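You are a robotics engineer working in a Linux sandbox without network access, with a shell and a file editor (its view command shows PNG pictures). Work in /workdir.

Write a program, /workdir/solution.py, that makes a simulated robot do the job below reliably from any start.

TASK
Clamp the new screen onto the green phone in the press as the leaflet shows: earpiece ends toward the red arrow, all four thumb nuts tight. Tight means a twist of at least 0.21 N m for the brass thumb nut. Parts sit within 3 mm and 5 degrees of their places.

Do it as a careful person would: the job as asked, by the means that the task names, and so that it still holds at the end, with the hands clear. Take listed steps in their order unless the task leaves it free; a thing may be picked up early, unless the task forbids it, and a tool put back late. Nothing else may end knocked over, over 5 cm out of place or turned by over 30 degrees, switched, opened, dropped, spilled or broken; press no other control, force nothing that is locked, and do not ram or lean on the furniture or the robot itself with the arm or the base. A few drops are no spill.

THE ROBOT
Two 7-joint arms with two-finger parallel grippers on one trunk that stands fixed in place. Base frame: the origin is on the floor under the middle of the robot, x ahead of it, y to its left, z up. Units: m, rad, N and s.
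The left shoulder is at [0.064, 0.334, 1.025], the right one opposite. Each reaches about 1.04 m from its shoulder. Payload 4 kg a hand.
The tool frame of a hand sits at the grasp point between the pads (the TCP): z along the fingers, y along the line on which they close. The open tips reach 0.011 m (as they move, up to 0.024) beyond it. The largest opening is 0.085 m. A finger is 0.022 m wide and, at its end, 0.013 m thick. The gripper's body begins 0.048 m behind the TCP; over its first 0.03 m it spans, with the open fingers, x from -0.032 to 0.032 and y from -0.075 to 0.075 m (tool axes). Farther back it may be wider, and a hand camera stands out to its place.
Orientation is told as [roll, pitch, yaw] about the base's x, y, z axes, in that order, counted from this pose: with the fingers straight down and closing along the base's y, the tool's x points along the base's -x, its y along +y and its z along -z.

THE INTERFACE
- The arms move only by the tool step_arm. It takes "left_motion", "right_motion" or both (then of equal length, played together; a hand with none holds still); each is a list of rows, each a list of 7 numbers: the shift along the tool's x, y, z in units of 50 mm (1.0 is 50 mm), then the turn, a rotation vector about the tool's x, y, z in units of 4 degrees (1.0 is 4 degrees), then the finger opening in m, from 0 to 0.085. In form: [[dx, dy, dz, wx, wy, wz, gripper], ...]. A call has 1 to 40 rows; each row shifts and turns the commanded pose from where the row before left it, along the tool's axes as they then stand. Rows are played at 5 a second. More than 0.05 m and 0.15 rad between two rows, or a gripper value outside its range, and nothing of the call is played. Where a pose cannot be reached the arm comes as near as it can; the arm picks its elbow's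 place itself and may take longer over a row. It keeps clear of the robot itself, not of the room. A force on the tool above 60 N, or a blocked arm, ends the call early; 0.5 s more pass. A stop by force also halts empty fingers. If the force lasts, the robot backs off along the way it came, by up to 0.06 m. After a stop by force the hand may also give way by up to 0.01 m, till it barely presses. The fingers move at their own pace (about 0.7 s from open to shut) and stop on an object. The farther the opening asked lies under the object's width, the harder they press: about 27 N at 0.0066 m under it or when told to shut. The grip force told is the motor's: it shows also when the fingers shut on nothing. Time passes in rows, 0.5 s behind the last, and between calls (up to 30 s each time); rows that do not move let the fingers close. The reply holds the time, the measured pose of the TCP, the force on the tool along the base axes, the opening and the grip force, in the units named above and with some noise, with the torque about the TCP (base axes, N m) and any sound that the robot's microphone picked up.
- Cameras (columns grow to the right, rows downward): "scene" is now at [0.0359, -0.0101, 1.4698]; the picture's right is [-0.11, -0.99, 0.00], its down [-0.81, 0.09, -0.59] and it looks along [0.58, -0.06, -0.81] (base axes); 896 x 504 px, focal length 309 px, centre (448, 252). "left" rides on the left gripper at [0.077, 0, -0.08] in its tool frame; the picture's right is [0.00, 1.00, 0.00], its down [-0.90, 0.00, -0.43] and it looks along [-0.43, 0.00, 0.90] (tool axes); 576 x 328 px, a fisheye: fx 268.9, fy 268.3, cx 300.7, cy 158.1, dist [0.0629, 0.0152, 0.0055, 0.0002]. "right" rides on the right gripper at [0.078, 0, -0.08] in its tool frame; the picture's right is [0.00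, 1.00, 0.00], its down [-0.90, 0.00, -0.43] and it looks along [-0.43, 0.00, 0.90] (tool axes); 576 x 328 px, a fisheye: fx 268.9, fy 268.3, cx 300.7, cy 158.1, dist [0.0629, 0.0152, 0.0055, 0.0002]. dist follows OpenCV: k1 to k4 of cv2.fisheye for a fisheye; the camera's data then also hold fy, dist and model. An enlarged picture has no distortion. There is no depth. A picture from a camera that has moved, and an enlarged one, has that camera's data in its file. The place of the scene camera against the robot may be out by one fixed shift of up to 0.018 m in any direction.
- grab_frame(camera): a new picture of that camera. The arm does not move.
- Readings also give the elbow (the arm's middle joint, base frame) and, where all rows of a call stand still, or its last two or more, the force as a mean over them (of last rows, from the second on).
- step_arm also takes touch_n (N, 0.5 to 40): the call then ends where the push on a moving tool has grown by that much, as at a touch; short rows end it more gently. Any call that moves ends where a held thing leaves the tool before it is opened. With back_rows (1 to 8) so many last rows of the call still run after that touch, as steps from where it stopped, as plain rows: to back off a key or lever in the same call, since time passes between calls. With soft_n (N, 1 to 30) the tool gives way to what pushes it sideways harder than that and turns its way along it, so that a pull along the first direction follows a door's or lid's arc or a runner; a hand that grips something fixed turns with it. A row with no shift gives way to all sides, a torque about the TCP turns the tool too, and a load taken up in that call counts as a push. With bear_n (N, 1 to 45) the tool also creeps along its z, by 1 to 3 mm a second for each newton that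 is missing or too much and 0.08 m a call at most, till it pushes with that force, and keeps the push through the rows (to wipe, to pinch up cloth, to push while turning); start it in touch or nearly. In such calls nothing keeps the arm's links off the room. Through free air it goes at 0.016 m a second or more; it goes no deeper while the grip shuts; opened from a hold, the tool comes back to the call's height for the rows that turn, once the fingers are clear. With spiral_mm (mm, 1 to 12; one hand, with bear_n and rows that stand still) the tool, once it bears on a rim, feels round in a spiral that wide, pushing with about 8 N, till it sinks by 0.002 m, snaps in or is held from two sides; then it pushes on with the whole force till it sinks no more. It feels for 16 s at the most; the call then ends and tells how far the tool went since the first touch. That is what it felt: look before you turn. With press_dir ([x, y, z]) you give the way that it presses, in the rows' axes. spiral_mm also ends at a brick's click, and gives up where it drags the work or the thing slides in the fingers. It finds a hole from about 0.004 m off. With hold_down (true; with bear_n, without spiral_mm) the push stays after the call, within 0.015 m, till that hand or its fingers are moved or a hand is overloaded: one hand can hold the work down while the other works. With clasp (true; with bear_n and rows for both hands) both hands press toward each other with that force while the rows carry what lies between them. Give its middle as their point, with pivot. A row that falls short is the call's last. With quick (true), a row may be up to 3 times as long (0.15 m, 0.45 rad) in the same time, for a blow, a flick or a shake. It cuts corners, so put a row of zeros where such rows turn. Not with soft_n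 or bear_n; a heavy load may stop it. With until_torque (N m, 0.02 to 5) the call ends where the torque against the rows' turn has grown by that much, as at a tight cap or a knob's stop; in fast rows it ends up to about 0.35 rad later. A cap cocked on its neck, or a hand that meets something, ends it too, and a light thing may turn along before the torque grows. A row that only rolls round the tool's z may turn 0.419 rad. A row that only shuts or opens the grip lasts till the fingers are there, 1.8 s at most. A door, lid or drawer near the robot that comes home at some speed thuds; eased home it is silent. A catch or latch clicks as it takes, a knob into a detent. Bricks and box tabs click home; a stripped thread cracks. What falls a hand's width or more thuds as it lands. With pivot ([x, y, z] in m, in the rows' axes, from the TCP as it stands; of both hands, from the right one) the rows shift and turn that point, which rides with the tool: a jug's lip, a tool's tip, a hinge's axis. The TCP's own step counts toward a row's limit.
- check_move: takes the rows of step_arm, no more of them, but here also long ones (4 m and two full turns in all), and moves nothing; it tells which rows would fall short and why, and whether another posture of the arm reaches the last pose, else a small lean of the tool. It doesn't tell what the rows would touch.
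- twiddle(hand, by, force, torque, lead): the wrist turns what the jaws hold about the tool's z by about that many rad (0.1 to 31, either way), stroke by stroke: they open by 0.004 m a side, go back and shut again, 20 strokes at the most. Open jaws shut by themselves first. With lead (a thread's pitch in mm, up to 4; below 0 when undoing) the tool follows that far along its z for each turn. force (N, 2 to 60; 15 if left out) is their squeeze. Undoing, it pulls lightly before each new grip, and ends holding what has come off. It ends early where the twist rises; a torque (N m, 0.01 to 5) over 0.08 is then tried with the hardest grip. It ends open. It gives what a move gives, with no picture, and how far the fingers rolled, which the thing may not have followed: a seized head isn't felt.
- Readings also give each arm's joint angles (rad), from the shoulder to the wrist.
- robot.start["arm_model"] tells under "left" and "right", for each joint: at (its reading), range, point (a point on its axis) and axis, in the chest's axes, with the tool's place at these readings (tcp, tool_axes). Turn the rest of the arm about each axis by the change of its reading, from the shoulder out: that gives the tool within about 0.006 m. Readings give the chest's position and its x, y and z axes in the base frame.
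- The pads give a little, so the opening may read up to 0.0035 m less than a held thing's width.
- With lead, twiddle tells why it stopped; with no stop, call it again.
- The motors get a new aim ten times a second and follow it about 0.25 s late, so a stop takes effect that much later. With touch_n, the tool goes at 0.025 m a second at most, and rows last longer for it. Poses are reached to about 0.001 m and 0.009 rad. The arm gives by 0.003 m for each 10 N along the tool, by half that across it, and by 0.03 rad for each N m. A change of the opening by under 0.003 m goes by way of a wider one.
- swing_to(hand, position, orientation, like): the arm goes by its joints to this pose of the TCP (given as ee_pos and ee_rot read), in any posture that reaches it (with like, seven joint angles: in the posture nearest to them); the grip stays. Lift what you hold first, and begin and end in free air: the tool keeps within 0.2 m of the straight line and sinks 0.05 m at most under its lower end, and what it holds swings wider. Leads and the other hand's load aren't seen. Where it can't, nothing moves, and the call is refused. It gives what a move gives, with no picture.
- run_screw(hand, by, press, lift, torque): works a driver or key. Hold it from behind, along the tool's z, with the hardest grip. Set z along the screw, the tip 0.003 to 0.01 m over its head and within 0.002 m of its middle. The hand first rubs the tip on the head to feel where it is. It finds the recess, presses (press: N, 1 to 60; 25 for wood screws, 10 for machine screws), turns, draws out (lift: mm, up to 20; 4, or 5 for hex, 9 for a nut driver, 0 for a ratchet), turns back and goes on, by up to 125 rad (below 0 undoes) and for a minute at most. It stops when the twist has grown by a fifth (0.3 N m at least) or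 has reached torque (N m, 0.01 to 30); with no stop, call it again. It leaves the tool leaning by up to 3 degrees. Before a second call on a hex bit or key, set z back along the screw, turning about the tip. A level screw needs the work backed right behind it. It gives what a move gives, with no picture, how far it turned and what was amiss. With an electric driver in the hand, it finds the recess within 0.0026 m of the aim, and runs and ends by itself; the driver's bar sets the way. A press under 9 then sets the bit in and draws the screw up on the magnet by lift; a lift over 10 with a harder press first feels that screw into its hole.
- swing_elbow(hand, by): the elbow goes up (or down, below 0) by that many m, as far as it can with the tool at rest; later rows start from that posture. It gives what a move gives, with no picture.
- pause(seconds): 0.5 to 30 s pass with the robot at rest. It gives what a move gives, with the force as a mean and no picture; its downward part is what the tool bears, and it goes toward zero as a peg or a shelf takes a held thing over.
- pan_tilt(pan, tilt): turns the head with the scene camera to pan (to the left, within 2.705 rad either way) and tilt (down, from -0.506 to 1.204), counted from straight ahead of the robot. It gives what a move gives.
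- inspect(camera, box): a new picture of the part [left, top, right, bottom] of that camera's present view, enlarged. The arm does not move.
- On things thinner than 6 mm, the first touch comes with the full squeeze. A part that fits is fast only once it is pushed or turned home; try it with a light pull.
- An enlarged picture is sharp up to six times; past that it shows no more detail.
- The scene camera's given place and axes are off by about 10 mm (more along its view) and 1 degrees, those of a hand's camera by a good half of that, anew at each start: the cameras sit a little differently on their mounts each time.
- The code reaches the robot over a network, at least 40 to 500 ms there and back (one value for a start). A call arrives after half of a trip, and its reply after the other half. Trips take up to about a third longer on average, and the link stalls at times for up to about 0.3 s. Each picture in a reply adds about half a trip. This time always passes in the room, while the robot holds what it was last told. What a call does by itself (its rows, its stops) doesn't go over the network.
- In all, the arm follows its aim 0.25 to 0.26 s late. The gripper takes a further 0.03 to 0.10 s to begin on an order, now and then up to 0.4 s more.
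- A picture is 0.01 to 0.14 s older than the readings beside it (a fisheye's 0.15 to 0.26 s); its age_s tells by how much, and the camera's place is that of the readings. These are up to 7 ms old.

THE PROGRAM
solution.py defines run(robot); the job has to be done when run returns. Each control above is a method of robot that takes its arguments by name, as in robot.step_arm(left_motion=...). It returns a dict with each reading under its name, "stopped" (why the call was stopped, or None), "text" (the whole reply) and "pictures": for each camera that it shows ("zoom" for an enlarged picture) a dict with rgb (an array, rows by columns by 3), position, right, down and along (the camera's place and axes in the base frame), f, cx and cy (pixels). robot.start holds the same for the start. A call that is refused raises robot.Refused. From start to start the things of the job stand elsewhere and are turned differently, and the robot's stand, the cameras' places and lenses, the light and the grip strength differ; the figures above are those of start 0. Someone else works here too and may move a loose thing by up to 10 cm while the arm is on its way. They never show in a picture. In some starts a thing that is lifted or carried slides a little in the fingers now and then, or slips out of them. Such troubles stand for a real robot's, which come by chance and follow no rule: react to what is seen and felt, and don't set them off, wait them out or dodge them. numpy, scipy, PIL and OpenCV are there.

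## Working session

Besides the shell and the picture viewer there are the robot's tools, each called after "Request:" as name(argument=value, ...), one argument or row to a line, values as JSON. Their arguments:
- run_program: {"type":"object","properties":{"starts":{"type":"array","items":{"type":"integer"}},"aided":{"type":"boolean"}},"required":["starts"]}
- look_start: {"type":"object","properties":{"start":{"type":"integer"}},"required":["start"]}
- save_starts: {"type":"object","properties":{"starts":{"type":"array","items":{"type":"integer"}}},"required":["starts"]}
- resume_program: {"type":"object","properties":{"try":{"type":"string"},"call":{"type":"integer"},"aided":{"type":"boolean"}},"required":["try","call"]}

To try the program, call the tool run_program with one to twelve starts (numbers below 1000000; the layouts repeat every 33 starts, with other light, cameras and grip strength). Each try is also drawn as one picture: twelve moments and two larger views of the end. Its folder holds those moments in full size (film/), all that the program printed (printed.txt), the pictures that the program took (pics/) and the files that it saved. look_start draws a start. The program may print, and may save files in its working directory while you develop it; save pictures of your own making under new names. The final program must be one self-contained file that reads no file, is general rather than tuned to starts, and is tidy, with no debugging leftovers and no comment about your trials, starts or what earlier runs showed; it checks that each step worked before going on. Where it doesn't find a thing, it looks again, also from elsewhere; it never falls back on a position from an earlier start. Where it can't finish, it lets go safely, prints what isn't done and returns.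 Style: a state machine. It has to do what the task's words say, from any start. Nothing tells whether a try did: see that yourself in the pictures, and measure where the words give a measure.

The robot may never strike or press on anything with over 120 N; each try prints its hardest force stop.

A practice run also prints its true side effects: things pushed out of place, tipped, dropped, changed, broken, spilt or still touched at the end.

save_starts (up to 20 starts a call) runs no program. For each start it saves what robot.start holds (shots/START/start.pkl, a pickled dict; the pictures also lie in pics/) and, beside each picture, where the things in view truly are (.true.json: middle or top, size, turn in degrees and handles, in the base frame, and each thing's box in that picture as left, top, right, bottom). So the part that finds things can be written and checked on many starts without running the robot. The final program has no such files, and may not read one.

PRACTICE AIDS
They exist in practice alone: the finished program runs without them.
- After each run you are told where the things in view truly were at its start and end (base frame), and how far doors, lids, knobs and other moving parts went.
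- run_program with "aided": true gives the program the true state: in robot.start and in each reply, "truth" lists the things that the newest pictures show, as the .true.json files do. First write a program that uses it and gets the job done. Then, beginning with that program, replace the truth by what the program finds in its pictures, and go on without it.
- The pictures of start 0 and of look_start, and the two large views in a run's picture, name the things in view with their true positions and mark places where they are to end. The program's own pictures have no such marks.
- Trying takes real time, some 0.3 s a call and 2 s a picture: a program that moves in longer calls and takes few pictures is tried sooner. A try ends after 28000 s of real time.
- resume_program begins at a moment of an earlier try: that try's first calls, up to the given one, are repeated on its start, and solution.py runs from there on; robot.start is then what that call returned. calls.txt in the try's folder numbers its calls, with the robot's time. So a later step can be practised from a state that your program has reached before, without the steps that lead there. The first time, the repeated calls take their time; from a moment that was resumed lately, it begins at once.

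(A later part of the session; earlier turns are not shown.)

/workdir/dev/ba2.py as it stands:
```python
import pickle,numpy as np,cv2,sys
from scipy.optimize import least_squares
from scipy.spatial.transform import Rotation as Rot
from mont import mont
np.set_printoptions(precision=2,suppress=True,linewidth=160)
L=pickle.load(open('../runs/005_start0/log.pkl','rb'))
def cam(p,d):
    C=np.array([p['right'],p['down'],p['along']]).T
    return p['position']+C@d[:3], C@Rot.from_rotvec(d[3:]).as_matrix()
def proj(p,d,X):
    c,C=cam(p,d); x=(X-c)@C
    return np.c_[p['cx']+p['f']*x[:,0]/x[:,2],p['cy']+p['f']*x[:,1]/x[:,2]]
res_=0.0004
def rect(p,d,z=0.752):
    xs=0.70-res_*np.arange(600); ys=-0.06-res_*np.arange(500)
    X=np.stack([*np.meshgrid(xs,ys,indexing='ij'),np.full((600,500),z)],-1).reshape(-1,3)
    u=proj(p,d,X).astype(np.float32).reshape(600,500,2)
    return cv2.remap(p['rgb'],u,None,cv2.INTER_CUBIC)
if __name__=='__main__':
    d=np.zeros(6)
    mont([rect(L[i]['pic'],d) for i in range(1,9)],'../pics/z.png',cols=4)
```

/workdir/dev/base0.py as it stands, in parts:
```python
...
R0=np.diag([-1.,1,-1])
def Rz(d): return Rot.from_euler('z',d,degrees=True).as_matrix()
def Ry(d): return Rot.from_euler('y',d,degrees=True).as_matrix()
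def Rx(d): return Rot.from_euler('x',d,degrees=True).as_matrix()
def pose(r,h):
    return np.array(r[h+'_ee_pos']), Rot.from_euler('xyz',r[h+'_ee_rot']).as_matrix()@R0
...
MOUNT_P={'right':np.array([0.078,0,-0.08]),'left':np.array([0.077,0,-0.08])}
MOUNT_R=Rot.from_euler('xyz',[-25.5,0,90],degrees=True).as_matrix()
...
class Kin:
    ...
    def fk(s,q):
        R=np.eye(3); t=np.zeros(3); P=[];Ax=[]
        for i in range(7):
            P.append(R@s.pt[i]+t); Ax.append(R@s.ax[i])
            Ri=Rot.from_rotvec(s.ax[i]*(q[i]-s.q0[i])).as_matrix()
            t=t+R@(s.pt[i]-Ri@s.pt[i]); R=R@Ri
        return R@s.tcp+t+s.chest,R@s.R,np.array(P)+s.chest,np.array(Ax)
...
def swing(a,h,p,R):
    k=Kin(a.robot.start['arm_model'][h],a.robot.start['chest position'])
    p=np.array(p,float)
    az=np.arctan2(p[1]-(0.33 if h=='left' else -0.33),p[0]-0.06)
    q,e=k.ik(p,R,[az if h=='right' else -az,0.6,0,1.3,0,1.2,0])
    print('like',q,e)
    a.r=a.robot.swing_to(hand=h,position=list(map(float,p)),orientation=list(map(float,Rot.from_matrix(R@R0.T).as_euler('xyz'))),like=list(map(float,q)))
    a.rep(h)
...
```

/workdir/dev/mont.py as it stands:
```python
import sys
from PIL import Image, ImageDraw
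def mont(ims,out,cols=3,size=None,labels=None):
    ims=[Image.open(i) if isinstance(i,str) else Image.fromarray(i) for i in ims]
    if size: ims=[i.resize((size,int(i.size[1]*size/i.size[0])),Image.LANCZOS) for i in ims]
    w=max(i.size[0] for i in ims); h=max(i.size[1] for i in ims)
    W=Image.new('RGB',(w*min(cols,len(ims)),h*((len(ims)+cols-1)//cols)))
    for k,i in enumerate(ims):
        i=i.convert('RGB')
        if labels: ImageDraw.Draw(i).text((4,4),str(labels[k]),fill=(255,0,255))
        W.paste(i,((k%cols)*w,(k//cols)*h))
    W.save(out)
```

View /workdir/pics/z.png

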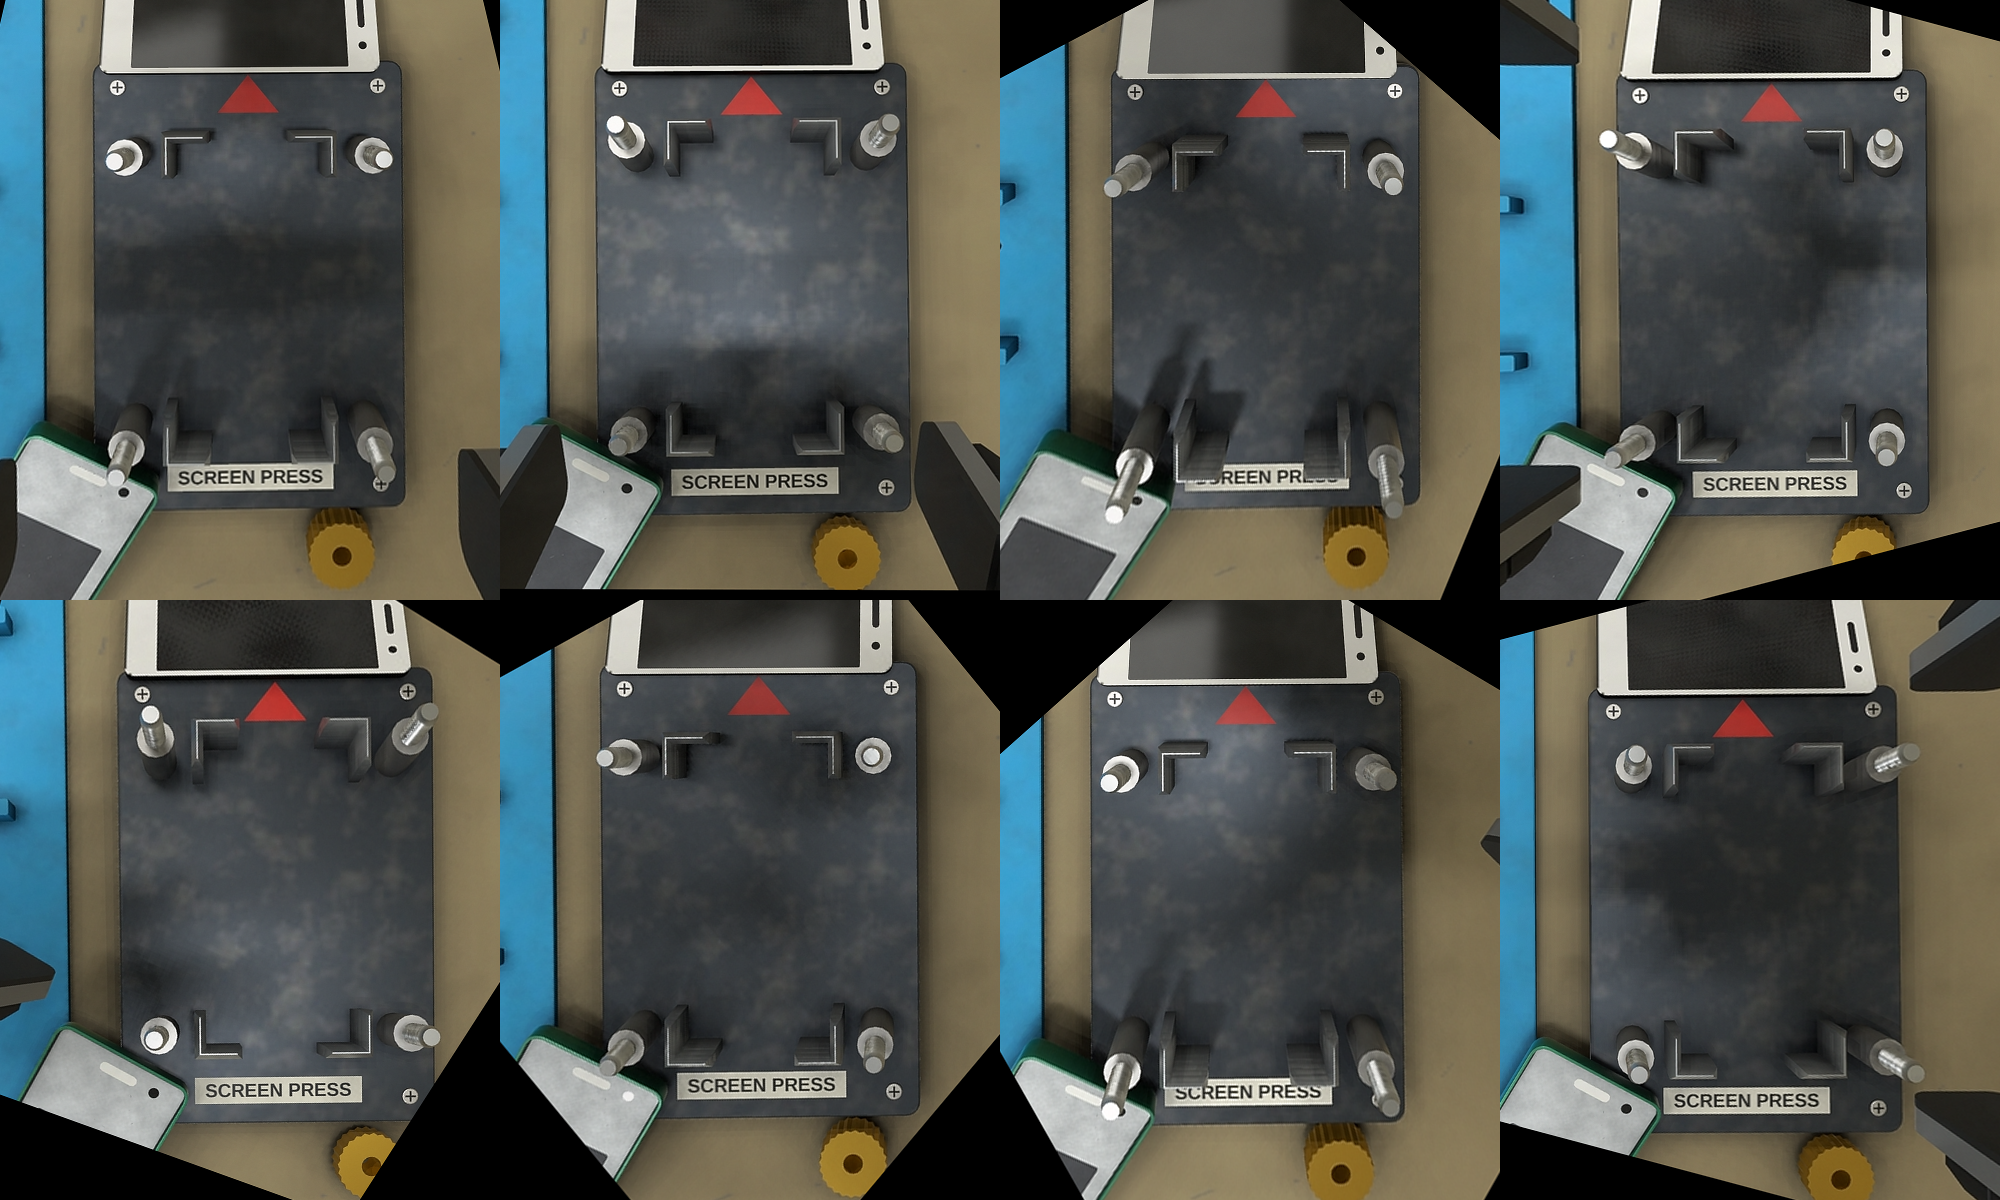

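```bash
cd /workdir/dev; cat > ba3.py <<'EOF'
from ba2 import *
d=np.zeros(6)
g=lambda im: cv2.GaussianBlur(im[...,0].astype(np.float32),(0,0),0.8)
ref=g(rect(L[2]['pic'],d))
T={'sFL':(119,89,10),'sFR':(382,87,10),'sNR':(386,487,10),'at':(251,84,10),'aL':(228,110,10),'aR':(275,110,10),'l1':(184,482,16),'l2':(325,481,16),'l3':(255,481,16)}
obs=[]
for i in range(1,10):
    im=g(rect(L[i]['pic'],d))
    for n,(x,y,r) in T.items():
        t=ref[y-r:y+r+1,x-r:x+r+1]; S=38
        m=cv2.matchTemplate(im[y-S-r:y+S+r+1,x-S-r:x+S+r+1],t,cv2.TM_CCOEFF_NORMED)
        _,v,_,(u,w)=cv2.minMaxLoc(m)
        if v<0.93 or not(0<u<2*S and 0<w<2*S): continue
        du=0.5*(m[w,u-1]-m[w,u+1])/(m[w,u-1]-2*m[w,u]+m[w,u+1]); dw=0.5*(m[w-1,u]-m[w+1,u])/(m[w-1,u]-2*m[w,u]+m[w+1,u])
        X=np.array([[0.70-res_*(y-S+w+dw),-0.06-res_*(x-S+u+du),0.752]])
        obs.append((i,n,proj(L[i]['pic'],d,X)[0]))
names=list(T); print(len(obs))
def run(mode):
    def res(x):
        d=x[:6]; k=x[6:10]; pv=x[10:64].reshape(9,6); P=dict(zip(names,x[64:].reshape(-1,3))); r=[]
        for i,n,u0 in obs:
            p=L[i]['pic']
            c,C=cam(p,d+pv[i-1]); X=(P[n]-c)@C
            xy=X[:2]/X[2]; r2=(xy**2).sum()
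            r.append(np.array([p['cx'],p['cy']])+p['f']*xy*(1+k[:2])*(1+k[2]*r2)-u0)
        return np.concatenate(r+[d*[10,10,10,3,3,3],k*(1 if 'k' in mode else 1e5),(pv*[200,200,200,60,60,60]).ravel()*(1 if 'p' in mode else 1e3)])
    x=least_squares(res,np.r_[np.zeros(64),np.tile([0.59,-0.16,0.76],len(names))],x_scale='jac').x
    print(mode,'mount',x[:3]*1000,np.degrees(x[3:6]),'k',x[6:10]*100,'rms',res(x)[:-64].std())
    r=res(x)[:-64].reshape(-1,2)
    if mode=='':
        for i in range(1,10): print(i,[(n,*r[j].round(1).tolist()) for j,(ii,n,_) in enumerate(obs) if ii==i])
    if 'p' in mode: print(x[10:64].reshape(9,6)*[1000,1000,1000,57,57,57])
    return x
for m in ('','k','p'): x=run(m)
for n,p in zip(names,x[64:].reshape(-1,3)): print(n,p*1000)
EOF
time python3 ba3.py
```

```text
73
 mount [  0.72  13.55 -14.59] [ 1.34  0.71 -0.3 ] k [ 0. -0.  0. -0.] rms 1.5792486087242137
1 [('sFL', 2.9, 2.5), ('sFR', 2.9, 3.1), ('at', 3.0, 3.1), ('aL', 2.7, 3.0), ('aR', 2.9, 3.2), ('l2', 2.4, 4.0), ('l3', 2.0, 3.8)]
2 [('sFL', 0.2, -0.4), ('sFR', -1.0, -0.4), ('sNR', 0.8, -0.4), ('at', -0.3, -0.1), ('aL', -0.0, -0.7), ('aR', -0.6, -0.7), ('l1', -0.7, -0.6), ('l2', -0.0, -0.8), ('l3', -0.2, -0.8)]
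3 [('sFL', -2.1, -1.6), ('sFR', -2.3, 0.4), ('at', -2.9, -1.0), ('aL', -2.1, -0.3), ('aR', -1.4, -0.8), ('l3', -2.0, 0.1)]
4 [('sFL', -1.0, 1.0), ('sFR', 0.7, -0.2), ('sNR', -1.1, 0.3), ('at', 0.1, 0.5), ('aL', -0.5, -0.0), ('aR', -0.0, 0.0), ('l1', -0.1, 0.3), ('l2', -1.4, -0.4), ('l3', -0.9, -0.6)]
5 [('sFL', 1.4, 0.4), ('sFR', 1.8, -0.2), ('sNR', 0.8, 0.8), ('at', 1.2, -0.7), ('aL', 1.5, -0.5), ('aR', 1.6, -0.3), ('l1', 1.6, -2.0), ('l2', 1.4, 0.6), ('l3', 1.3, -0.9)]
6 [('sFL', -1.9, -2.1), ('sFR', -1.1, -2.6), ('sNR', -0.0, -1.1), ('at', -1.2, -1.8), ('aL', -1.3, -2.4), ('aR', -1.4, -2.3), ('l1', -0.7, -0.3), ('l2', -0.7, -1.8), ('l3', -0.6, -1.4)]
7 [('sFL', -2.7, 0.1), ('sFR', -2.8, -1.9), ('at', -3.1, -1.3), ('aL', -2.6, -1.2), ('aR', -3.1, -1.9), ('l3', -0.5, -0.1)]
8 [('sFL', -0.9, 1.7), ('sFR', 0.7, 3.0), ('sNR', -0.6, 2.3), ('at', -0.4, 2.7), ('aL', -0.3, 1.8), ('aR', -0.1, 2.2), ('l1', 1.4, 1.0), ('l2', 0.4, 0.6), ('l3', 1.1, 0.6)]
9 [('sFL', 2.4, -0.9), ('sFR', 0.6, 1.6), ('sNR', 0.6, -1.7), ('at', 1.6, 0.3), ('aL', 1.8, -0.4), ('aR', 1.4, 0.2), ('l1', 1.4, -0.5), ('l2', 1.8, -1.2), ('l3', 1.8, -0.7)]
k mount [  0.93  14.95 -14.47] [ 1.04  0.71 -0.32] k [-5.44 -5.7  -2.56  0.  ] rms 1.490868754471438
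p mount [  1.3    8.9  -12.38] [0.32 0.38 0.66] k [ 0. -0. -0.  0.] rms 0.1648915262756947
[[ 0.89  0.98 -0.58 -0.08  0.05  0.05]
 [-0.26 -0.58  0.01 -0.04  0.02  0.01]
 [-1.25  0.15  0.1   0.    0.05 -0.02]
 [ 0.23  0.03 -0.12 -0.09 -0.11 -0.01]
 [ 0.57 -0.07  0.37  0.04  0.08  0.03]
 [-0.23 -0.97  0.1   0.18 -0.03  0.01]
 [-0.32 -0.12  0.62  0.05 -0.09 -0.08]
 [-0.11  0.83  0.38 -0.03  0.03  0.05]
 [ 0.49 -0.22 -0.9  -0.04  0.01 -0.05]]
sFL [ 663.28 -108.74  754.93]
sFR [ 663.43 -219.55  754.62]
sNR [ 494.76 -219.12  754.77]
at [ 664.85 -164.22  755.03]
aL [ 654.44 -154.48  754.11]
aR [ 654.33 -174.2   754.  ]
l1 [ 497.71 -134.13  753.79]
l2 [ 497.35 -193.6   753.9 ]
l3 [ 497.75 -164.07  753.93]
real	0m19.041s
user	0m22.905s
sys	0m0.325s
```

```bash
cd /workdir/dev; cat > ba4.py <<'EOF'
src=open('ba3.py').read().split('def run')[0]
exec(src)
from base0 import pose,MOUNT_P,MOUNT_R,Kin,R0
np.set_printoptions(precision=2,suppress=True,linewidth=160)
import ast
am=ast.literal_eval(open('../runs/003_start0/printed.txt').read().split('\n')[1])
K=Kin(am['right'],[0.0006,0.0004,1.0253])
def tool(i,mode):
    l=L[i]; p=l['pic']; C=np.array([p['right'],p['down'],p['along']]).T
    R=Rot.from_matrix(C@MOUNT_R.T).as_matrix(); tc=(p['position']-R@MOUNT_P['right'],R)
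    te=pose(l['r'],'right'); tj=K.fk(np.array(l['r']['right_joint angles']))[:2]
    if mode=='cam': return tc
    if mode=='ee': return te
    if mode=='fk': return tj
    if mode=='eepos': return te[0],tc[1]
    if mode=='avg': return (te[0]+tc[0])/2,tc[1]
for i in range(1,10):
    c,e,j=tool(i,'cam'),tool(i,'ee'),tool(i,'fk')
    print(i,(e[0]-c[0])*1000,Rot.from_matrix(e[1]@c[1].T).as_rotvec()*1000,(j[0]-c[0])*1000,Rot.from_matrix(j[1]@c[1].T).as_rotvec()*1000)
I=np.array([o[0] for o in obs])-1; N=np.array([names.index(o[1]) for o in obs]); U=np.array([o[2] for o in obs])
F=np.array([L[i+1]['pic']['f'] for i in I]); CC=np.array([[L[i+1]['pic']['cx'],L[i+1]['pic']['cy']] for i in I])
def run(mode,w):
    T=[tool(i,mode) for i in range(1,10)]; TP=np.array([t[0] for t in T]); TR=np.array([t[1] for t in T])
    def res(x):
        d=x[:6]; pv=x[6:60].reshape(9,6); P=x[60:].reshape(-1,3)
        R=Rot.from_rotvec(pv[:,3:]).as_matrix()@TR
        c=TP+pv[:,:3]+R@(MOUNT_P['right']+d[:3]); C=R@Rot.from_rotvec(d[3:]).as_matrix()@MOUNT_R
        X=np.einsum('nj,njk->nk',P[N]-c[I],C[I])
        return np.r_[(CC+F[:,None]*X[:,:2]/X[:,2:]-U).ravel(),d*[10,10,10,3,3,3],(pv*w).ravel()]
    x=least_squares(res,np.r_[np.zeros(60),np.tile([0.59,-0.16,0.76],len(names))],x_scale='jac').x
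    print(mode,'mount(tool)',x[:3]*1000,np.degrees(x[3:6]),'rms',res(x)[:-60].std(),'pv rms',x[6:60].reshape(9,6).std(0)*1000, 'z',x[62]*1000)
    return x
for m in ('cam','ee','fk','eepos','avg'):
    run(m,1e6); x=run(m,np.array([200,200,200,100,100,100]))
    if m=='cam': print(x[6:60].reshape(9,6)*1000)
EOF
time python3 ba4.py
```

```text
73
1 [ 0.25 -1.67  0.24] [ 1.5  -0.88 -0.7 ] [ 0.51 -1.09  0.92] [0.5  0.4  1.48]
2 [ 0.25  0.32 -0.25] [-1.39  1.91  0.51] [ 1.05 -0.02 -0.59] [-1.57  1.6   1.7 ]
3 [ 1.55 -0.43 -1.14] [ 1.56  0.66 -1.16] [ 2.59 -0.18  0.06] [-0.68 -0.16 -1.02]
4 [ 1.49 -0.79 -0.89] [ 3.14 -0.32  0.33] [ 1.59 -0.46  0.31] [ 1.58 -0.31 -1.56]
5 [-0.81 -0.73 -1.21] [-1.    0.26  0.75] [ 0.18  1.37 -0.48] [-0.63  2.19  2.07]
6 [ 0.88 -0.22 -1.16] [ 0.24 -0.43 -0.76] [ 3.02 -2.2  -0.91] [-1.59 -1.98 -1.23]
7 [ 1.32  0.01 -0.56] [ 0.57 -0.77  0.64] [ 0.48 -0.37 -0.58] [-1.07  1.32  1.23]
8 [ 0.48 -1.78  0.08] [-0.49 -0.42 -0.37] [ 1.46 -1.06 -0.09] [-0.07  0.39 -0.69]
9 [ 0.42  0.39 -0.41] [-2.48 -1.44  1.63] [1.58 0.66 1.18] [-1.77 -0.95  0.47]
cam mount(tool) [ -5.96   0.72 -19.  ] [-0.51  1.34 -0.58] rms 1.5812464328339861 pv rms [0. 0. 0. 0. 0. 0.] z 755.0578086524706
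cam mount(tool) [ -2.57   1.22 -15.21] [-0.62  0.3   0.33] rms 0.16563346106008714 pv rms [0.62 0.72 0.59 0.65 0.8  0.55] z 754.9053237203472
[[-0.86 -1.04  1.07 -0.32  0.74 -0.46]
 [ 0.46  0.23 -0.07 -0.04  0.49 -0.13]
 [ 0.56  1.01 -0.29 -0.44  0.38  0.86]
 [ 0.05  0.22  0.22  1.08 -1.06 -0.6 ]
 [-0.72  0.23 -0.61 -0.05  0.86 -0.35]
 [ 1.17 -0.86 -0.71 -1.18 -1.31 -0.28]
 [-0.52  0.52 -0.49  0.94  0.65  0.39]
 [-0.1  -0.99  0.05  0.05 -0.87 -0.52]
 [-0.04  0.68  0.83 -0.3  -0.15  0.89]]
ee mount(tool) [ -7.09   1.14 -14.28] [-1.13  1.36  2.2 ] rms 1.3160729316452207 pv rms [0. 0. 0. 0. 0. 0.] z 752.9133335268206
ee mount(tool) [ -3.32   1.38 -12.49] [-0.66  0.36  0.55] rms 0.16546212026528237 pv rms [0.57 0.59 0.48 0.42 0.86 0.68] z 752.8564391349646
fk mount(tool) [ -0.38   0.89 -17.02] [-1.    0.03  1.44] rms 1.032586239825479 pv rms [0. 0. 0. 0. 0. 0.] z 752.1570145428385
fk mount(tool) [ -2.89   1.21 -12.37] [-0.66  0.33  0.52] rms 0.16507714366468942 pv rms [0.43 0.49 0.29 0.41 0.53 1.33] z 752.1399026110768
eepos mount(tool) [ -7.55   1.1  -13.54] [-1.12  1.4   2.14] rms 1.2653867767739388 pv rms [0. 0. 0. 0. 0. 0.] z 753.1557484613518
eepos mount(tool) [ -3.21   1.23 -12.35] [-0.62  0.3   0.3 ] rms 0.16565456984010044 pv rms [0.56 0.61 0.47 0.69 0.71 0.54] z 752.9125644022083
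avg mount(tool) [ -6.89   0.93 -15.52] [-0.82  1.36  0.81] rms 1.1806296230343096 pv rms [0. 0. 0. 0. 0. 0.] z 754.0927698053664
avg mount(tool) [ -2.89   1.23 -13.78] [-0.62  0.3   0.31] rms 0.16561657348857625 pv rms [0.53 0.54 0.48 0.66 0.75 0.55] z 753.9106074526571
real	0m4.078s
user	0m6.374s
sys	0m0.311s
```

```bash
cd /workdir/dev; cat > ba5.py <<'EOF'
exec(open('ba4.py').read().split("for m in ('cam'")[0].replace("    print(i,(e[0]","    (i,(e[0]"))
from base0 import Rz,Ry,Rx
np.set_printoptions(precision=2,suppress=True,linewidth=160)
c=np.array([0.59,-0.16,0.752]); cp,cR=np.array([0.45,-0.2,1.05]),Rz(180)@R0
CMD={}
for i,(yaw,pitch,roll,dz,back) in enumerate([(180,0,0,.14,.03),(180,20,0,.12,.0),(135,-10,15,.12,.03),(90,0,0,.12,.03),(60,15,-15,.12,0.02),(130,0,0,.2,.03),(225,0,-15,.12,.03),(270,0,0,.12,.03),(330,10,0,.12,.03)]):
    R=Rz(yaw)@Ry(pitch)@Rx(roll)@R0
    pos=c-R@MOUNT_R@np.array([0,-0.15,1])*(dz+0.08)-R@MOUNT_P['right']
    p0,Rr=pose(L[i]['r'],'right')
    cp,cR=cp+cR@Rr.T@(pos-p0),cR@Rr.T@R
    CMD[i+1]=(cp,cR)
    a=(tool(i+1,'cam')[0]+tool(i+1,'ee')[0]+tool(i+1,'fk')[0])/3
    print(i+1,'avg-cmd',(a-cp)*1000,Rot.from_matrix(tool(i+1,'cam')[1]@cR.T).as_rotvec()*1000,'avg-target',(a-pos)*1000,Rot.from_matrix(tool(i+1,'cam')[1]@R.T).as_rotvec()*1000)
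t0=tool
def tool(i,mode):
    if mode=='cmd': return CMD[i]
    if mode=='all':
        T=[t0(i,m) for m in ('cam','ee','fk')]
        return np.mean([t[0] for t in T],0),Rot.from_matrix([t[1] for t in T]).mean().as_matrix()
    return t0(i,mode)
for m in ('cmd','all'):
    run(m,1e6); x=run(m,np.array([200,200,200,100,100,100]))
EOF
time python3 ba5.py
```

```text
73
1 avg-cmd [0.95 0.16 0.27] [-0.49  1.9   2.72] avg-target [ 2.17 -0.25  1.27] [ 3.51 -3.1   5.3 ]
2 avg-cmd [-0.18  0.13  1.05] [ 0.53  1.18 -0.76] avg-target [-1.09  0.78  0.87] [-0.48  0.16 -2.78]
3 avg-cmd [-0.8  -0.65  0.7 ] [-3.68 -4.14  3.06] avg-target [-0.47 -0.99 -0.12] [-2.81 -7.23  3.32]
4 avg-cmd [ 0.71  0.49 -0.49] [-2.26  0.82 -5.22] avg-target [ 1.34  1.4  -0.34] [-0.13  4.3  -7.12]
5 avg-cmd [-0.18  0.98  1.57] [ 1.52 -1.99  3.73] avg-target [-1.51  0.83  2.73] [ 0.64 -2.51  8.62]
6 avg-cmd [-0.63  0.58  0.37] [ 3.73 -2.34 -5.7 ] avg-target [ 0.04  0.56 -0.53] [  3.21  -0.6  -10.17]
7 avg-cmd [ 0.4  -0.19  1.2 ] [-1.42  0.25 -3.89] avg-target [ 1.43 -1.65  1.41] [-5.38  3.03  2.56]
8 avg-cmd [-0.46  0.88  0.78] [-2.35 -0.1  -5.09] avg-target [-1.63  0.91 -0.22] [-1.51  0.42 -1.84]
9 avg-cmd [-0.42 -0.81  0.34] [ 4.55  5.56 -3.83] avg-target [ 0.21 -0.65 -0.55] [7.41 6.06 1.62]
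cmd mount(tool) [ -3.31   3.43 -16.22] [-0.25  0.56  1.17] rms 1.0001702453134667 pv rms [0. 0. 0. 0. 0. 0.] z 753.7232002051346
cmd mount(tool) [ -2.44   1.48 -15.55] [-0.63  0.33  0.72] rms 0.1705138450152784 pv rms [0.41 0.49 0.39 0.97 1.32 3.42] z 753.3448144187698
all mount(tool) [ -4.69   0.89 -15.62] [-0.87  0.88  0.97] rms 0.8048187305910154 pv rms [0. 0. 0. 0. 0. 0.] z 753.3406763821691
all mount(tool) [ -2.93   1.27 -13.36] [-0.65  0.33  0.47] rms 0.16508804022685164 pv rms [0.29 0.39 0.32 0.4  0.63 0.69] z 753.3011834028232
real	0m2.576s
user	0m3.902s
sys	0m0.347s
```

```bash
cd /workdir/dev; cat > 10_geom.py <<'EOF'
import cv2
import numpy as np
from scipy.spatial.transform import Rotation

MM = 0.001
UP = np.array([0.0, 0.0, 1.0])
DOWNWARD = np.diag([-1.0, 1.0, -1.0])


# ---------------------------------------------------------------- geometry

def unit(v):
    return v / np.linalg.norm(v, axis=-1, keepdims=True)


def turn(axis, degrees):
    return Rotation.from_euler(axis, degrees, degrees=True).as_matrix()


def spin(vector):
    return Rotation.from_rotvec(vector).as_matrix()


def spin_between(a, b):
    """The rotation vector (base axes) that takes the axes a to the axes b."""
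    return Rotation.from_matrix(b @ a.T).as_rotvec()


def degrees_between(a, b):
    return float(np.degrees(np.arccos(np.clip(unit(a) @ unit(b), -1, 1))))


def wrap(degrees):
    return (degrees + 180.0) % 360.0 - 180.0


class Pose:
    """A rigid frame: its origin p and its axes, the columns of R."""

    def __init__(self, p=(0, 0, 0), R=None):
        self.p = np.array(p, float)
        self.R = np.eye(3) if R is None else np.array(R, float)

    def __matmul__(self, other):
        return Pose(self.p + self.R @ other.p, self.R @ other.R)

    def inverse(self):
        return Pose(-self.R.T @ self.p, self.R.T)

    def to_outer(self, points):
        return np.asarray(points) @ self.R.T + self.p

    def to_inner(self, points):
        return (np.asarray(points) - self.p) @ self.R

    def shifted(self, by):
        return Pose(self.p + by, self.R)

    def nudged(self, step):
        """Shifted by step[:3] and turned about its own origin by step[3:] (outer axes)."""
        return Pose(self.p + step[:3], spin(step[3:]) @ self.R)

    def step_to(self, other):
        return np.r_[other.p - self.p, spin_between(self.R, other.R)]

    @property
    def yaw(self):
        return float(np.degrees(np.arctan2(self.R[1, 0], self.R[0, 0])))

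    @property
    def tilt(self):
        return float(np.degrees(np.arccos(min(1.0, abs(self.R[2, 2])))))

EOF
cat > meas.py <<'EOF'
# rectify a set of views on a plane of an object's frame, for reading off dimensions
import pickle,numpy as np,cv2
exec(open('10_geom.py').read())
from base0 import pose,MOUNT_P,MOUNT_R
from mont import mont
np.set_printoptions(precision=2,suppress=True,linewidth=160)
EOF
cat > ba6.py <<'EOF'
exec(open('ba5.py').read().split("for m in ('cmd'")[0].replace("    print(i+1,","    (i+1,"))
T=[tool(i,'all') for i in range(1,10)]; TP=np.array([t[0] for t in T]); TR=np.array([t[1] for t in T])
def cams(x):
    d=x[:6]; pv=x[6:60].reshape(9,6)
    R=Rot.from_rotvec(pv[:,3:]).as_matrix()@TR
    return TP+pv[:,:3]+R@(MOUNT_P['right']+d[:3]), R@Rot.from_rotvec(d[3:]).as_matrix()@MOUNT_R
def res(x):
    c,C=cams(x); P=x[60:].reshape(-1,3)
    X=np.einsum('nj,njk->nk',P[N]-c[I],C[I])
    return np.r_[(CC+F[:,None]*X[:,:2]/X[:,2:]-U).ravel()/0.2,(x[6:60].reshape(9,6)/[3.3e-4,3.3e-4,3.3e-4,7e-4,7e-4,7e-4]).ravel(),(P[:,2]-np.where(np.arange(9)<3,0.7524,0.7522))/2e-4]
x=least_squares(res,np.r_[np.zeros(60),np.tile([0.59,-0.16,0.76],len(names))],x_scale='jac').x
print('mount',x[:3]*1000,np.degrees(x[3:6]))
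P=x[60:].reshape(-1,3)
for n,p in zip(names,P): print(n,p*1000)
c,C=cams(x)
pickle.dump(dict(c=c,C=C,d=x[:6],P=P),open('cams5.pkl','wb'))
EOF
python3 ba6.py
```

```text
73
mount [ -2.95   1.2  -12.97] [-0.68  0.33  0.5 ]
sFL [ 663.86 -109.1   752.62]
sFR [ 663.86 -219.89  752.5 ]
sNR [ 495.3  -219.27  752.63]
at [ 665.36 -164.6   752.72]
aL [ 654.94 -154.84  751.98]
aR [ 654.81 -174.55  751.91]
l1 [ 498.48 -134.39  752.06]
l2 [ 498.01 -193.74  752.03]
l3 [ 498.44 -164.26  752.03]
```

```bash
cd /workdir/dev; cat > 20_view.py <<'EOF'

# ---------------------------------------------------------------- pictures

LENS_R = Rotation.from_euler("xyz", [-25.5, 0, 90], degrees=True).as_matrix()
LENS = Pose([0.0775, 0.0, -0.080], LENS_R)      # a hand camera in its tool frame, as told
BENCH_COLOUR = np.array([150.0, 136.0, 98.0])   # pictures are balanced to this bench colour

CHANNELS = {
    "light": (0.33, 0.34, 0.33),
    "red": (1.0, -1.0, 0.0),
    "blue": (-1.0, 0.0, 1.0),
    "green": (-1.0, 1.0, 0.0),
    "warm": (0.7, 0.3, -1.0),
}


def tip_reach(opening):
    """How far the finger tips stand out beyond the TCP at this opening."""
    return 0.011 + np.sqrt(0.0575 ** 2 - (opening / 2 - 0.0057) ** 2) - 0.04405


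def corners(x, y, z):
    return np.array([[a, b, c] for a in x for b in y for c in z], float)


class Eye:
    """What is learnt about one hand camera: its true mount and its colour gains."""

    def __init__(self):
        self.mount = LENS
        self.gain = np.ones(3)


class View:
    """An enlarged (pinhole) picture and the tool pose from which it was taken."""

    def __init__(self, picture, tool, eye, opening):
        self.rgb = picture["rgb"]
        self.f = float(picture["f"])
        self.centre = np.array([picture["cx"], picture["cy"]], float) - 0.5
        self.tool, self.eye, self.opening = tool, eye, opening
        self.slack = np.zeros(6)
        self._channels = {}
        self._clear = None

    @property
    def camera(self):
        return self.tool.nudged(self.slack) @ self.eye.mount

    def project(self, points):
        inner = self.camera.to_inner(points)
        return self.centre + self.f * inner[..., :2] / np.maximum(inner[..., 2:], 0.005)

    def colours(self):
        return self.rgb.astype(np.float32) * self.eye.gain.astype(np.float32)

    def channel(self, name):
        if name not in self._channels:
            plain = self.colours() @ np.array(CHANNELS[name], np.float32)
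            self._channels[name] = cv2.GaussianBlur(plain, (0, 0), 0.9)
        return self._channels[name]

    def clear(self):
        """1 where the picture is not hidden by the gripper."""
        if self._clear is None:
            half, tip = self.opening / 2, tip_reach(self.opening)
            blocks = [corners((-0.04, 0.04), (-0.06, 0.06), (-0.075, -0.044))]
            for side in (-1, 1):
                blocks.append(corners((-0.0125, 0.0125), (side * (half - 0.0015), side * (half + 0.016)),
                                      (tip - 0.04, tip + 0.0015)))
                blocks.append(corners((-0.021, 0.021), (side * (half - 0.004), side * (half + 0.038)),
                                      (-0.07, tip - 0.037)))
            mask = np.ones(self.rgb.shape[:2], np.uint8)
            held_from = self.tool.nudged(self.slack)
            for block in blocks:
                outline = np.clip(self.project(held_from.to_outer(block)), -5000, 5000)
                cv2.fillConvexPoly(mask, cv2.convexHull(outline.astype(np.int32)), 0)
            self._clear = mask
        return self._clear

    def shows(self, points):
        pixels = self.project(points).astype(np.float32).reshape(1, -1, 2)
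        return cv2.remap(self.clear(), pixels, None, cv2.INTER_NEAREST)[0] > 0

    def from_above(self, grid):
        """The colours seen at a grid of points, and where they are seen at all."""
        pixels = self.project(grid).astype(np.float32)
        return (cv2.remap(self.colours(), pixels, None, cv2.INTER_LINEAR),
                cv2.remap(self.clear(), pixels, None, cv2.INTER_NEAREST) > 0)

EOF
cat > 50_arm.py <<'EOF'

# ---------------------------------------------------------------- the arms

UPPER_ARM, FOREARM, HAND_LENGTH = 0.4208, 0.3144, 0.3095
WIDE = 0.085


def facing(yaw, pitch=0.0, roll=0.0):
    """Tool axes: fingers down and the camera behind them (toward the robot) at yaw 0."""
    return turn("z", yaw) @ turn("y", pitch) @ turn("x", roll) @ DOWNWARD


class Chain:
    """The joints of one arm, for choosing postures with the elbow up."""

    def __init__(self, model, chest):
        self.at = np.array(model["at"])
        self.points = np.array(model["point"]) + chest
        self.axes = unit(np.array(model["axis"], float))
        self.limits = np.array(model["range"])
        self.tool = Pose(np.array(model["tcp"]) + chest, np.array(model["tool_axes"]).T)
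        self.shoulder = np.r_[self.points[0, :2], self.points[1, 2]]

    def forward(self, angles):
        frame, points, axes = Pose(), [], []
        turns = spin(self.axes * (angles - self.at)[:, None])
        for point, axis, R in zip(self.points, self.axes, turns):
            points.append(frame.to_outer(point))
            axes.append(frame.R @ axis)
            frame = frame @ Pose(point - R @ point, R)
        return frame @ self.tool, np.array(points), np.array(axes)

    def solve(self, goal, seed, swivel):
        angles = np.array(seed, float)
        for _ in range(60):
            tool, points, axes = self.forward(angles)
            error = np.r_[tool.step_to(goal), swivel - angles[2]]
            if np.abs(error).max() < 5e-4:
                return angles
            jacobian = np.vstack([np.cross(axes, tool.p - points).T, axes.T, np.eye(7)[2]])
            step = jacobian.T @ np.linalg.solve(jacobian @ jacobian.T + 1e-4 * np.eye(7), error)
            angles += step * min(1.0, 0.5 / np.abs(step).max())
        return None

    def stretch(self, goal):
        """The share of the arm's full length that this tool pose takes."""
        wrist = goal.p - HAND_LENGTH * goal.R[:, 2]
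        return np.linalg.norm(wrist - self.shoulder) / (UPPER_ARM + FOREARM)

    def posture(self, goals):
        """Joint angles for the first goal from which the others follow, or None."""
        toward = goals[0].p - self.shoulder
        seed = [np.arctan2(toward[1], toward[0]) * self.axes[0, 2], 0.6, 0, 1.3, 0, 1.2, 0]
        for swivel in (0.0, 0.35, -0.35, 0.7, -0.7, 1.0, -1.0):
            path = [self.solve(goals[0], seed, swivel)]
            if path[0] is None:
                continue
            path[0][6] = np.radians(wrap(np.degrees(path[0][6])))
            for goal in goals[1:]:
                if path[-1] is not None:
                    path.append(self.solve(goal, path[-1], swivel))
            if path[-1] is not None and np.all((path > self.limits[:, 0] + 0.12) & (path < self.limits[:, 1] - 0.12)):
                return path[0]
        return None


class Arm:
    """One arm, its gripper and its camera. It keeps track of the commanded pose."""

    def __init__(self, robot, name):
        self.robot, self.name = robot, name
        self.reply = robot.start
        self.chain = Chain(robot.start["arm_model"][name], np.array(robot.start["chest position"]))
        self.lens = robot.start["pictures"][name]
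        self.eye = Eye()
        self.aim = self.measured
        self.opening = WIDE

    def reading(self, what):
        return self.reply[f"{self.name}_{what}"]

    @property
    def measured(self):
        return Pose(self.reading("ee_pos"), Rotation.from_euler("xyz", self.reading("ee_rot")).as_matrix() @ DOWNWARD)

    @property
    def width(self):
        return self.reading("gripper_width")

    def rows(self, start, goal, pace):
        step = start.step_to(goal)
        count = int(max(1, np.ceil(np.linalg.norm(step[:3]) / pace), np.ceil(np.linalg.norm(step[3:]) / 0.12)))
        rows = []
        for i in range(count):
            R = start.nudged(step * i / count).R
            rows.append([*(R.T @ step[:3] / count / 0.05), *(np.degrees(R.T @ step[3:] / count) / 4), self.opening])
        return rows

    def play(self, rows, **options):
        rows = [[float(value) for value in row] for row in rows]
        for first in range(0, len(rows), 40):
            self.reply = self.robot.step_arm(**{f"{self.name}_motion": rows[first:first + 40]}, **options)
            if self.reply["stopped"]:
                return False
        return True

    def still(self, count):
        return [[0, 0, 0, 0, 0, 0, self.opening]] * count

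    def move(self, *goals, pace=0.04, rest=1, **options):
        """Straight lines through the goals. Tells whether the last one was reached."""
        rows, start = [], self.aim
        for goal in goals:
            rows += self.rows(start, goal, pace)
            start = goal
        arrived = self.play(rows + self.still(rest), **options) and "out of reach" not in self.reply["text"]
        self.aim = goals[-1] if arrived else self.measured
        return arrived

    def swing(self, goal, then=()):
        like = self.chain.posture([goal, *then])
        if like is None:
            return False
        angles = Rotation.from_matrix(goal.R @ DOWNWARD).as_euler("xyz")
        try:
            self.reply = self.robot.swing_to(hand=self.name, position=goal.p.tolist(),
                                             orientation=angles.tolist(), like=like.tolist())
        except self.robot.Refused:
            return False
        self.aim = self.measured if self.reply["stopped"] else goal
        return not self.reply["stopped"]

    def grip(self, opening):
        self.opening = opening
        self.play(self.still(1))

    def look(self, points):
        """An enlarged picture that takes in these points."""
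        inner = (self.aim @ self.eye.mount).to_inner(points)
        across = np.hypot(inner[:, 0], inner[:, 1])
        angle = np.arctan2(across, inner[:, 2])
        bent = angle * np.polyval([*self.lens["dist"][::-1], 1.0], angle ** 2)
        pixels = inner[:, :2] * (self.lens["f"] * bent / np.maximum(across, 1e-9))[:, None]
        pixels += (self.lens["cx"], self.lens["cy"])
        height, width = self.lens["rgb"].shape[:2]
        low = np.clip(pixels.min(0), 0, (width - 40, height - 40))
        high = np.clip(pixels.max(0), low + 40, (width, height))
        return self.enlarge([*low, *high])

    def enlarge(self, box):
        picture = self.robot.inspect(camera=self.name, box=[int(v) for v in box])["pictures"]["zoom"]
        axes = Rotation.from_matrix(np.array([picture["right"], picture["down"], picture["along"]]).T).as_matrix()
        by_camera = Pose(picture["position"], axes) @ LENS.inverse()
        tool = by_camera.nudged(by_camera.step_to(self.measured) / 2)
        tool = tool.shifted(0.4 * (self.aim.p - tool.p))
        return View(picture, tool, self.eye, self.width)


def viewpoint(target, distance, R, below=0.0):
    """The tool pose with axes R whose camera has the target this far ahead (and `below` rad down)."""
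    camera = R @ LENS.R
    place = np.array(target) - distance * (camera @ (0, np.sin(below), np.cos(below)))
    return Pose(place - R @ LENS.p, R)

EOF
cat > t_collect.py <<'EOF'
import pickle
def run(robot):
    left,right=Arm(robot,'left'),Arm(robot,'right')
    V=[]
    def keep(v,tag): V.append((tag,v.rgb,v.f,v.centre,v.tool.p,v.tool.R,v.opening)); return v
    print(left.swing(Pose([0.36,0.36,1.08],facing(180))),left.reply['time_s'])
    right.grip(0.004)
    over=[]
    for y in (-0.30,-0.02):
        ok=right.swing(viewpoint([0.48,y,0.74],0.43,facing(180,22)))
        print(ok,right.reply['time_s'],right.reading('joint angles'))
        over.append(keep(right.enlarge([80,0,520,230]),'over'))
    xs=np.arange(0.35,0.8,0.002); ys=np.arange(-0.35,0.05,0.002)
    grid=np.stack([*np.meshgrid(xs,ys,indexing='ij'),np.full((len(xs),len(ys)),0.752)],-1)
    im,ok=over[0].from_above(grid)
    red=cv2.blur(((im[...,0]>2.0*im[...,1])&(im[...,1]<1.35*im[...,2])&(im[...,0]>70)).astype(np.float32),(7,7))
    i=np.unravel_index(red.argmax(),red.shape); c=grid[i]-[0.08,0,0]; print('press',c,red.max())
    right.grip(0.085)
    box=c+corners((-0.1,0.1),(-0.07,0.07),(0,))
    for yaw,pitch,roll,dist in ((180,20,0,0.24),(100,5,12,0.22),(260,5,12,0.22),(340,12,0,0.22)):
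        ok=right.swing(viewpoint(c,dist,facing(yaw,pitch,roll),-0.12)); print(ok,right.reply['time_s'],right.reading('joint angles'))
        keep(right.look(box),'press')
    for p in ([-0.07,0.2,0],[0.09,0.2,0],[0.03,-0.2,0]):
        ok=right.swing(viewpoint(c+p,0.27,facing(180,25),-0.12)); print(ok,right.reply['time_s'],right.reading('joint angles'))
        keep(right.look(c+p+corners((-0.12,0.12),(-0.13,0.13),(0,))),'mid')
    pickle.dump(V,open('views.pkl','wb'))
EOF
cat 10_geom.py 20_view.py 50_arm.py t_collect.py > ../solution.py
```

```text
(no output)
```

Request:
run_program(
  starts=[0],
  aided=true,
)

```text
start 0: the program ran to its end; ended at 61 s after 21 calls; force stops 0; side effects: none; picture: runs/006_start0/film.png
truly, at the start (base frame, m): orange rubber pad middle [0.515, 0.048, 0.753], turned -89.0 degrees; screenless green phone middle [0.465, -0.073, 0.755], turned -120.0 degrees; white-edged new screen middle [0.696, -0.161, 0.748], turned -180.0 degrees; orange rubber pad middle [0.701, 0.096, 0.75], turned 95.0 degrees; clear press plate middle [0.605, -0.386, 0.757], turned -99.0 degrees; brass thumb nut middle [0.755, -0.209, 0.747], turned 131.0 degrees; brass thumb nut middle [0.469, -0.42, 0.747], turned 179.0 degrees; brass thumb nut middle [0.468, -0.203, 0.747], turned 161.0 degrees; brass thumb nut middle [0.466, -0.346, 0.747], turned 31.0 degrees; flip phone middle [0.5, 0.245, 0.748], turned -86.0 degrees; travel charger middle [0.619, 0.244, 0.748], turned -96.0 degrees
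truly, at the end (base frame, m): orange rubber pad middle [0.515, 0.048, 0.753], turned -89.0 degrees; screenless green phone middle [0.465, -0.073, 0.755], turned -120.0 degrees; white-edged new screen middle [0.696, -0.161, 0.748], turned -180.0 degrees; orange rubber pad middle [0.701, 0.096, 0.75], turned 95.0 degrees; clear press plate middle [0.605, -0.386, 0.757], turned -99.0 degrees; brass thumb nut middle [0.755, -0.209, 0.747], turned 131.0 degrees; brass thumb nut middle [0.469, -0.42, 0.747], turned 179.0 degrees; brass thumb nut middle [0.468, -0.203, 0.747], turned 161.0 degrees; brass thumb nut middle [0.466, -0.346, 0.747], turned 31.0 degrees; mailer right front ear middle [0.461, 0.43, 0.741], turned to -0.0 degrees (shut 90.0, open 0.0); flip phone middle [0.5, 0.245, 0.748], turned -86.0 degrees; mailer right inner wall middle [0.545, 0.359, 0.741], turned to 0.0 degrees (shut 90.0, open 0.0); mailer right wall top middle [0.545, 0.39, 0.741], turned to 0.0 degrees (shut 90.0, open 0.0); mailer right outer wall middle [0.545, 0.423, 0.741], turned to -0.0 degrees (shut 90.0, open 0.0); leaflet middle [0.916, -0.239, 0.873], turned -83.0 degrees; mailer front wall middle [0.46, 0.545, 0.741], turned to 0.0 degrees (shut 90.0, open 0.0)
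truly, parts that move: mailer right front ear turns from 90 (shut) to 0 (open) degrees: -0 at the start, -0 to -0 on the way, -0 at the end; mailer right inner wall turns from 90 (shut) to 0 (open) degrees: 0 at the start, 0 to 0 on the way, 0 at the end; mailer right wall top turns from 90 (shut) to 0 (open) degrees: 0 at the start, 0 to 0 on the way, 0 at the end; mailer right outer wall turns from 90 (shut) to 0 (open) degrees: -0 at the start, -0 to -0 on the way, -0 at the end; mailer front wall turns from 90 (shut) to 0 (open) degrees: 0 at the start, 0 to 0 on the way, 0 at the end
True 7.1
True 15.8 [-0.161, -0.021, -0.25, 1.888, 0.035, 0.888, -0.108]
True 19.3 [0.812, 0.284, -0.007, 1.529, 0.312, 1.079, -0.93]
press [ 0.58  -0.162  0.752] 0.7346939
True 23.5 [0.449, 0.442, 0.028, 1.923, 0.279, 0.473, -0.653]
True 27.6 [0.377, 0.953, 0.04, 0.909, 0.016, 1.503, -1.758]
True 36.6 [0.318, 0.525, 0.005, 1.78, 0.03, 0.607, 1.052]
True 42.1 [0.206, 0.906, -0.016, 1.009, -0.099, 1.405, 2.599]
True 54.5 [0.976, 0.501, 0.017, 1.749, 0.545, 0.71, -1.346]
True 56.7 [0.721, 0.716, -0.005, 1.339, 0.405, 0.799, -0.965]
True 61.0 [-0.117, 0.332, -0.026, 2.044, -0.101, 0.335, 0.185]
```

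```bash
cd /workdir/dev; cat > lib.py <<'EOF'
import pickle,glob,os,json,sys
for _f in sorted(glob.glob(os.path.dirname(os.path.abspath(__file__))+'/[0-9][0-9]_*.py')): exec(compile(open(_f).read(),_f,'exec'))
from mont import mont
np.set_printoptions(precision=2,suppress=True,linewidth=170)
def load(path,eye=None):
    eye=eye or Eye(); out=[]
    for tag,rgb,f,c,p,R,op in pickle.load(open(path,'rb')):
        v=View(dict(rgb=rgb,f=f,cx=c[0]+0.5,cy=c[1]+0.5),Pose(p,R),eye,op); v.tag=tag; out.append(v)
    return out
def masked(v):
    im=v.rgb.copy(); cs,_=cv2.findContours(1-v.clear(),cv2.RETR_EXTERNAL,cv2.CHAIN_APPROX_SIMPLE); cv2.drawContours(im,cs,-1,(255,0,255),1); return im
EOF
python3 -c "
from lib import *
V=load('../runs/006_start0/views.pkl')
print([v.f for v in V])
mont([masked(v) for v in V],'../pics/z.png',size=480)
"
```

```text
[258.7, 258.7, 677.5, 553.1, 526.9, 539.5, 566.7, 566.7, 566.7]
```

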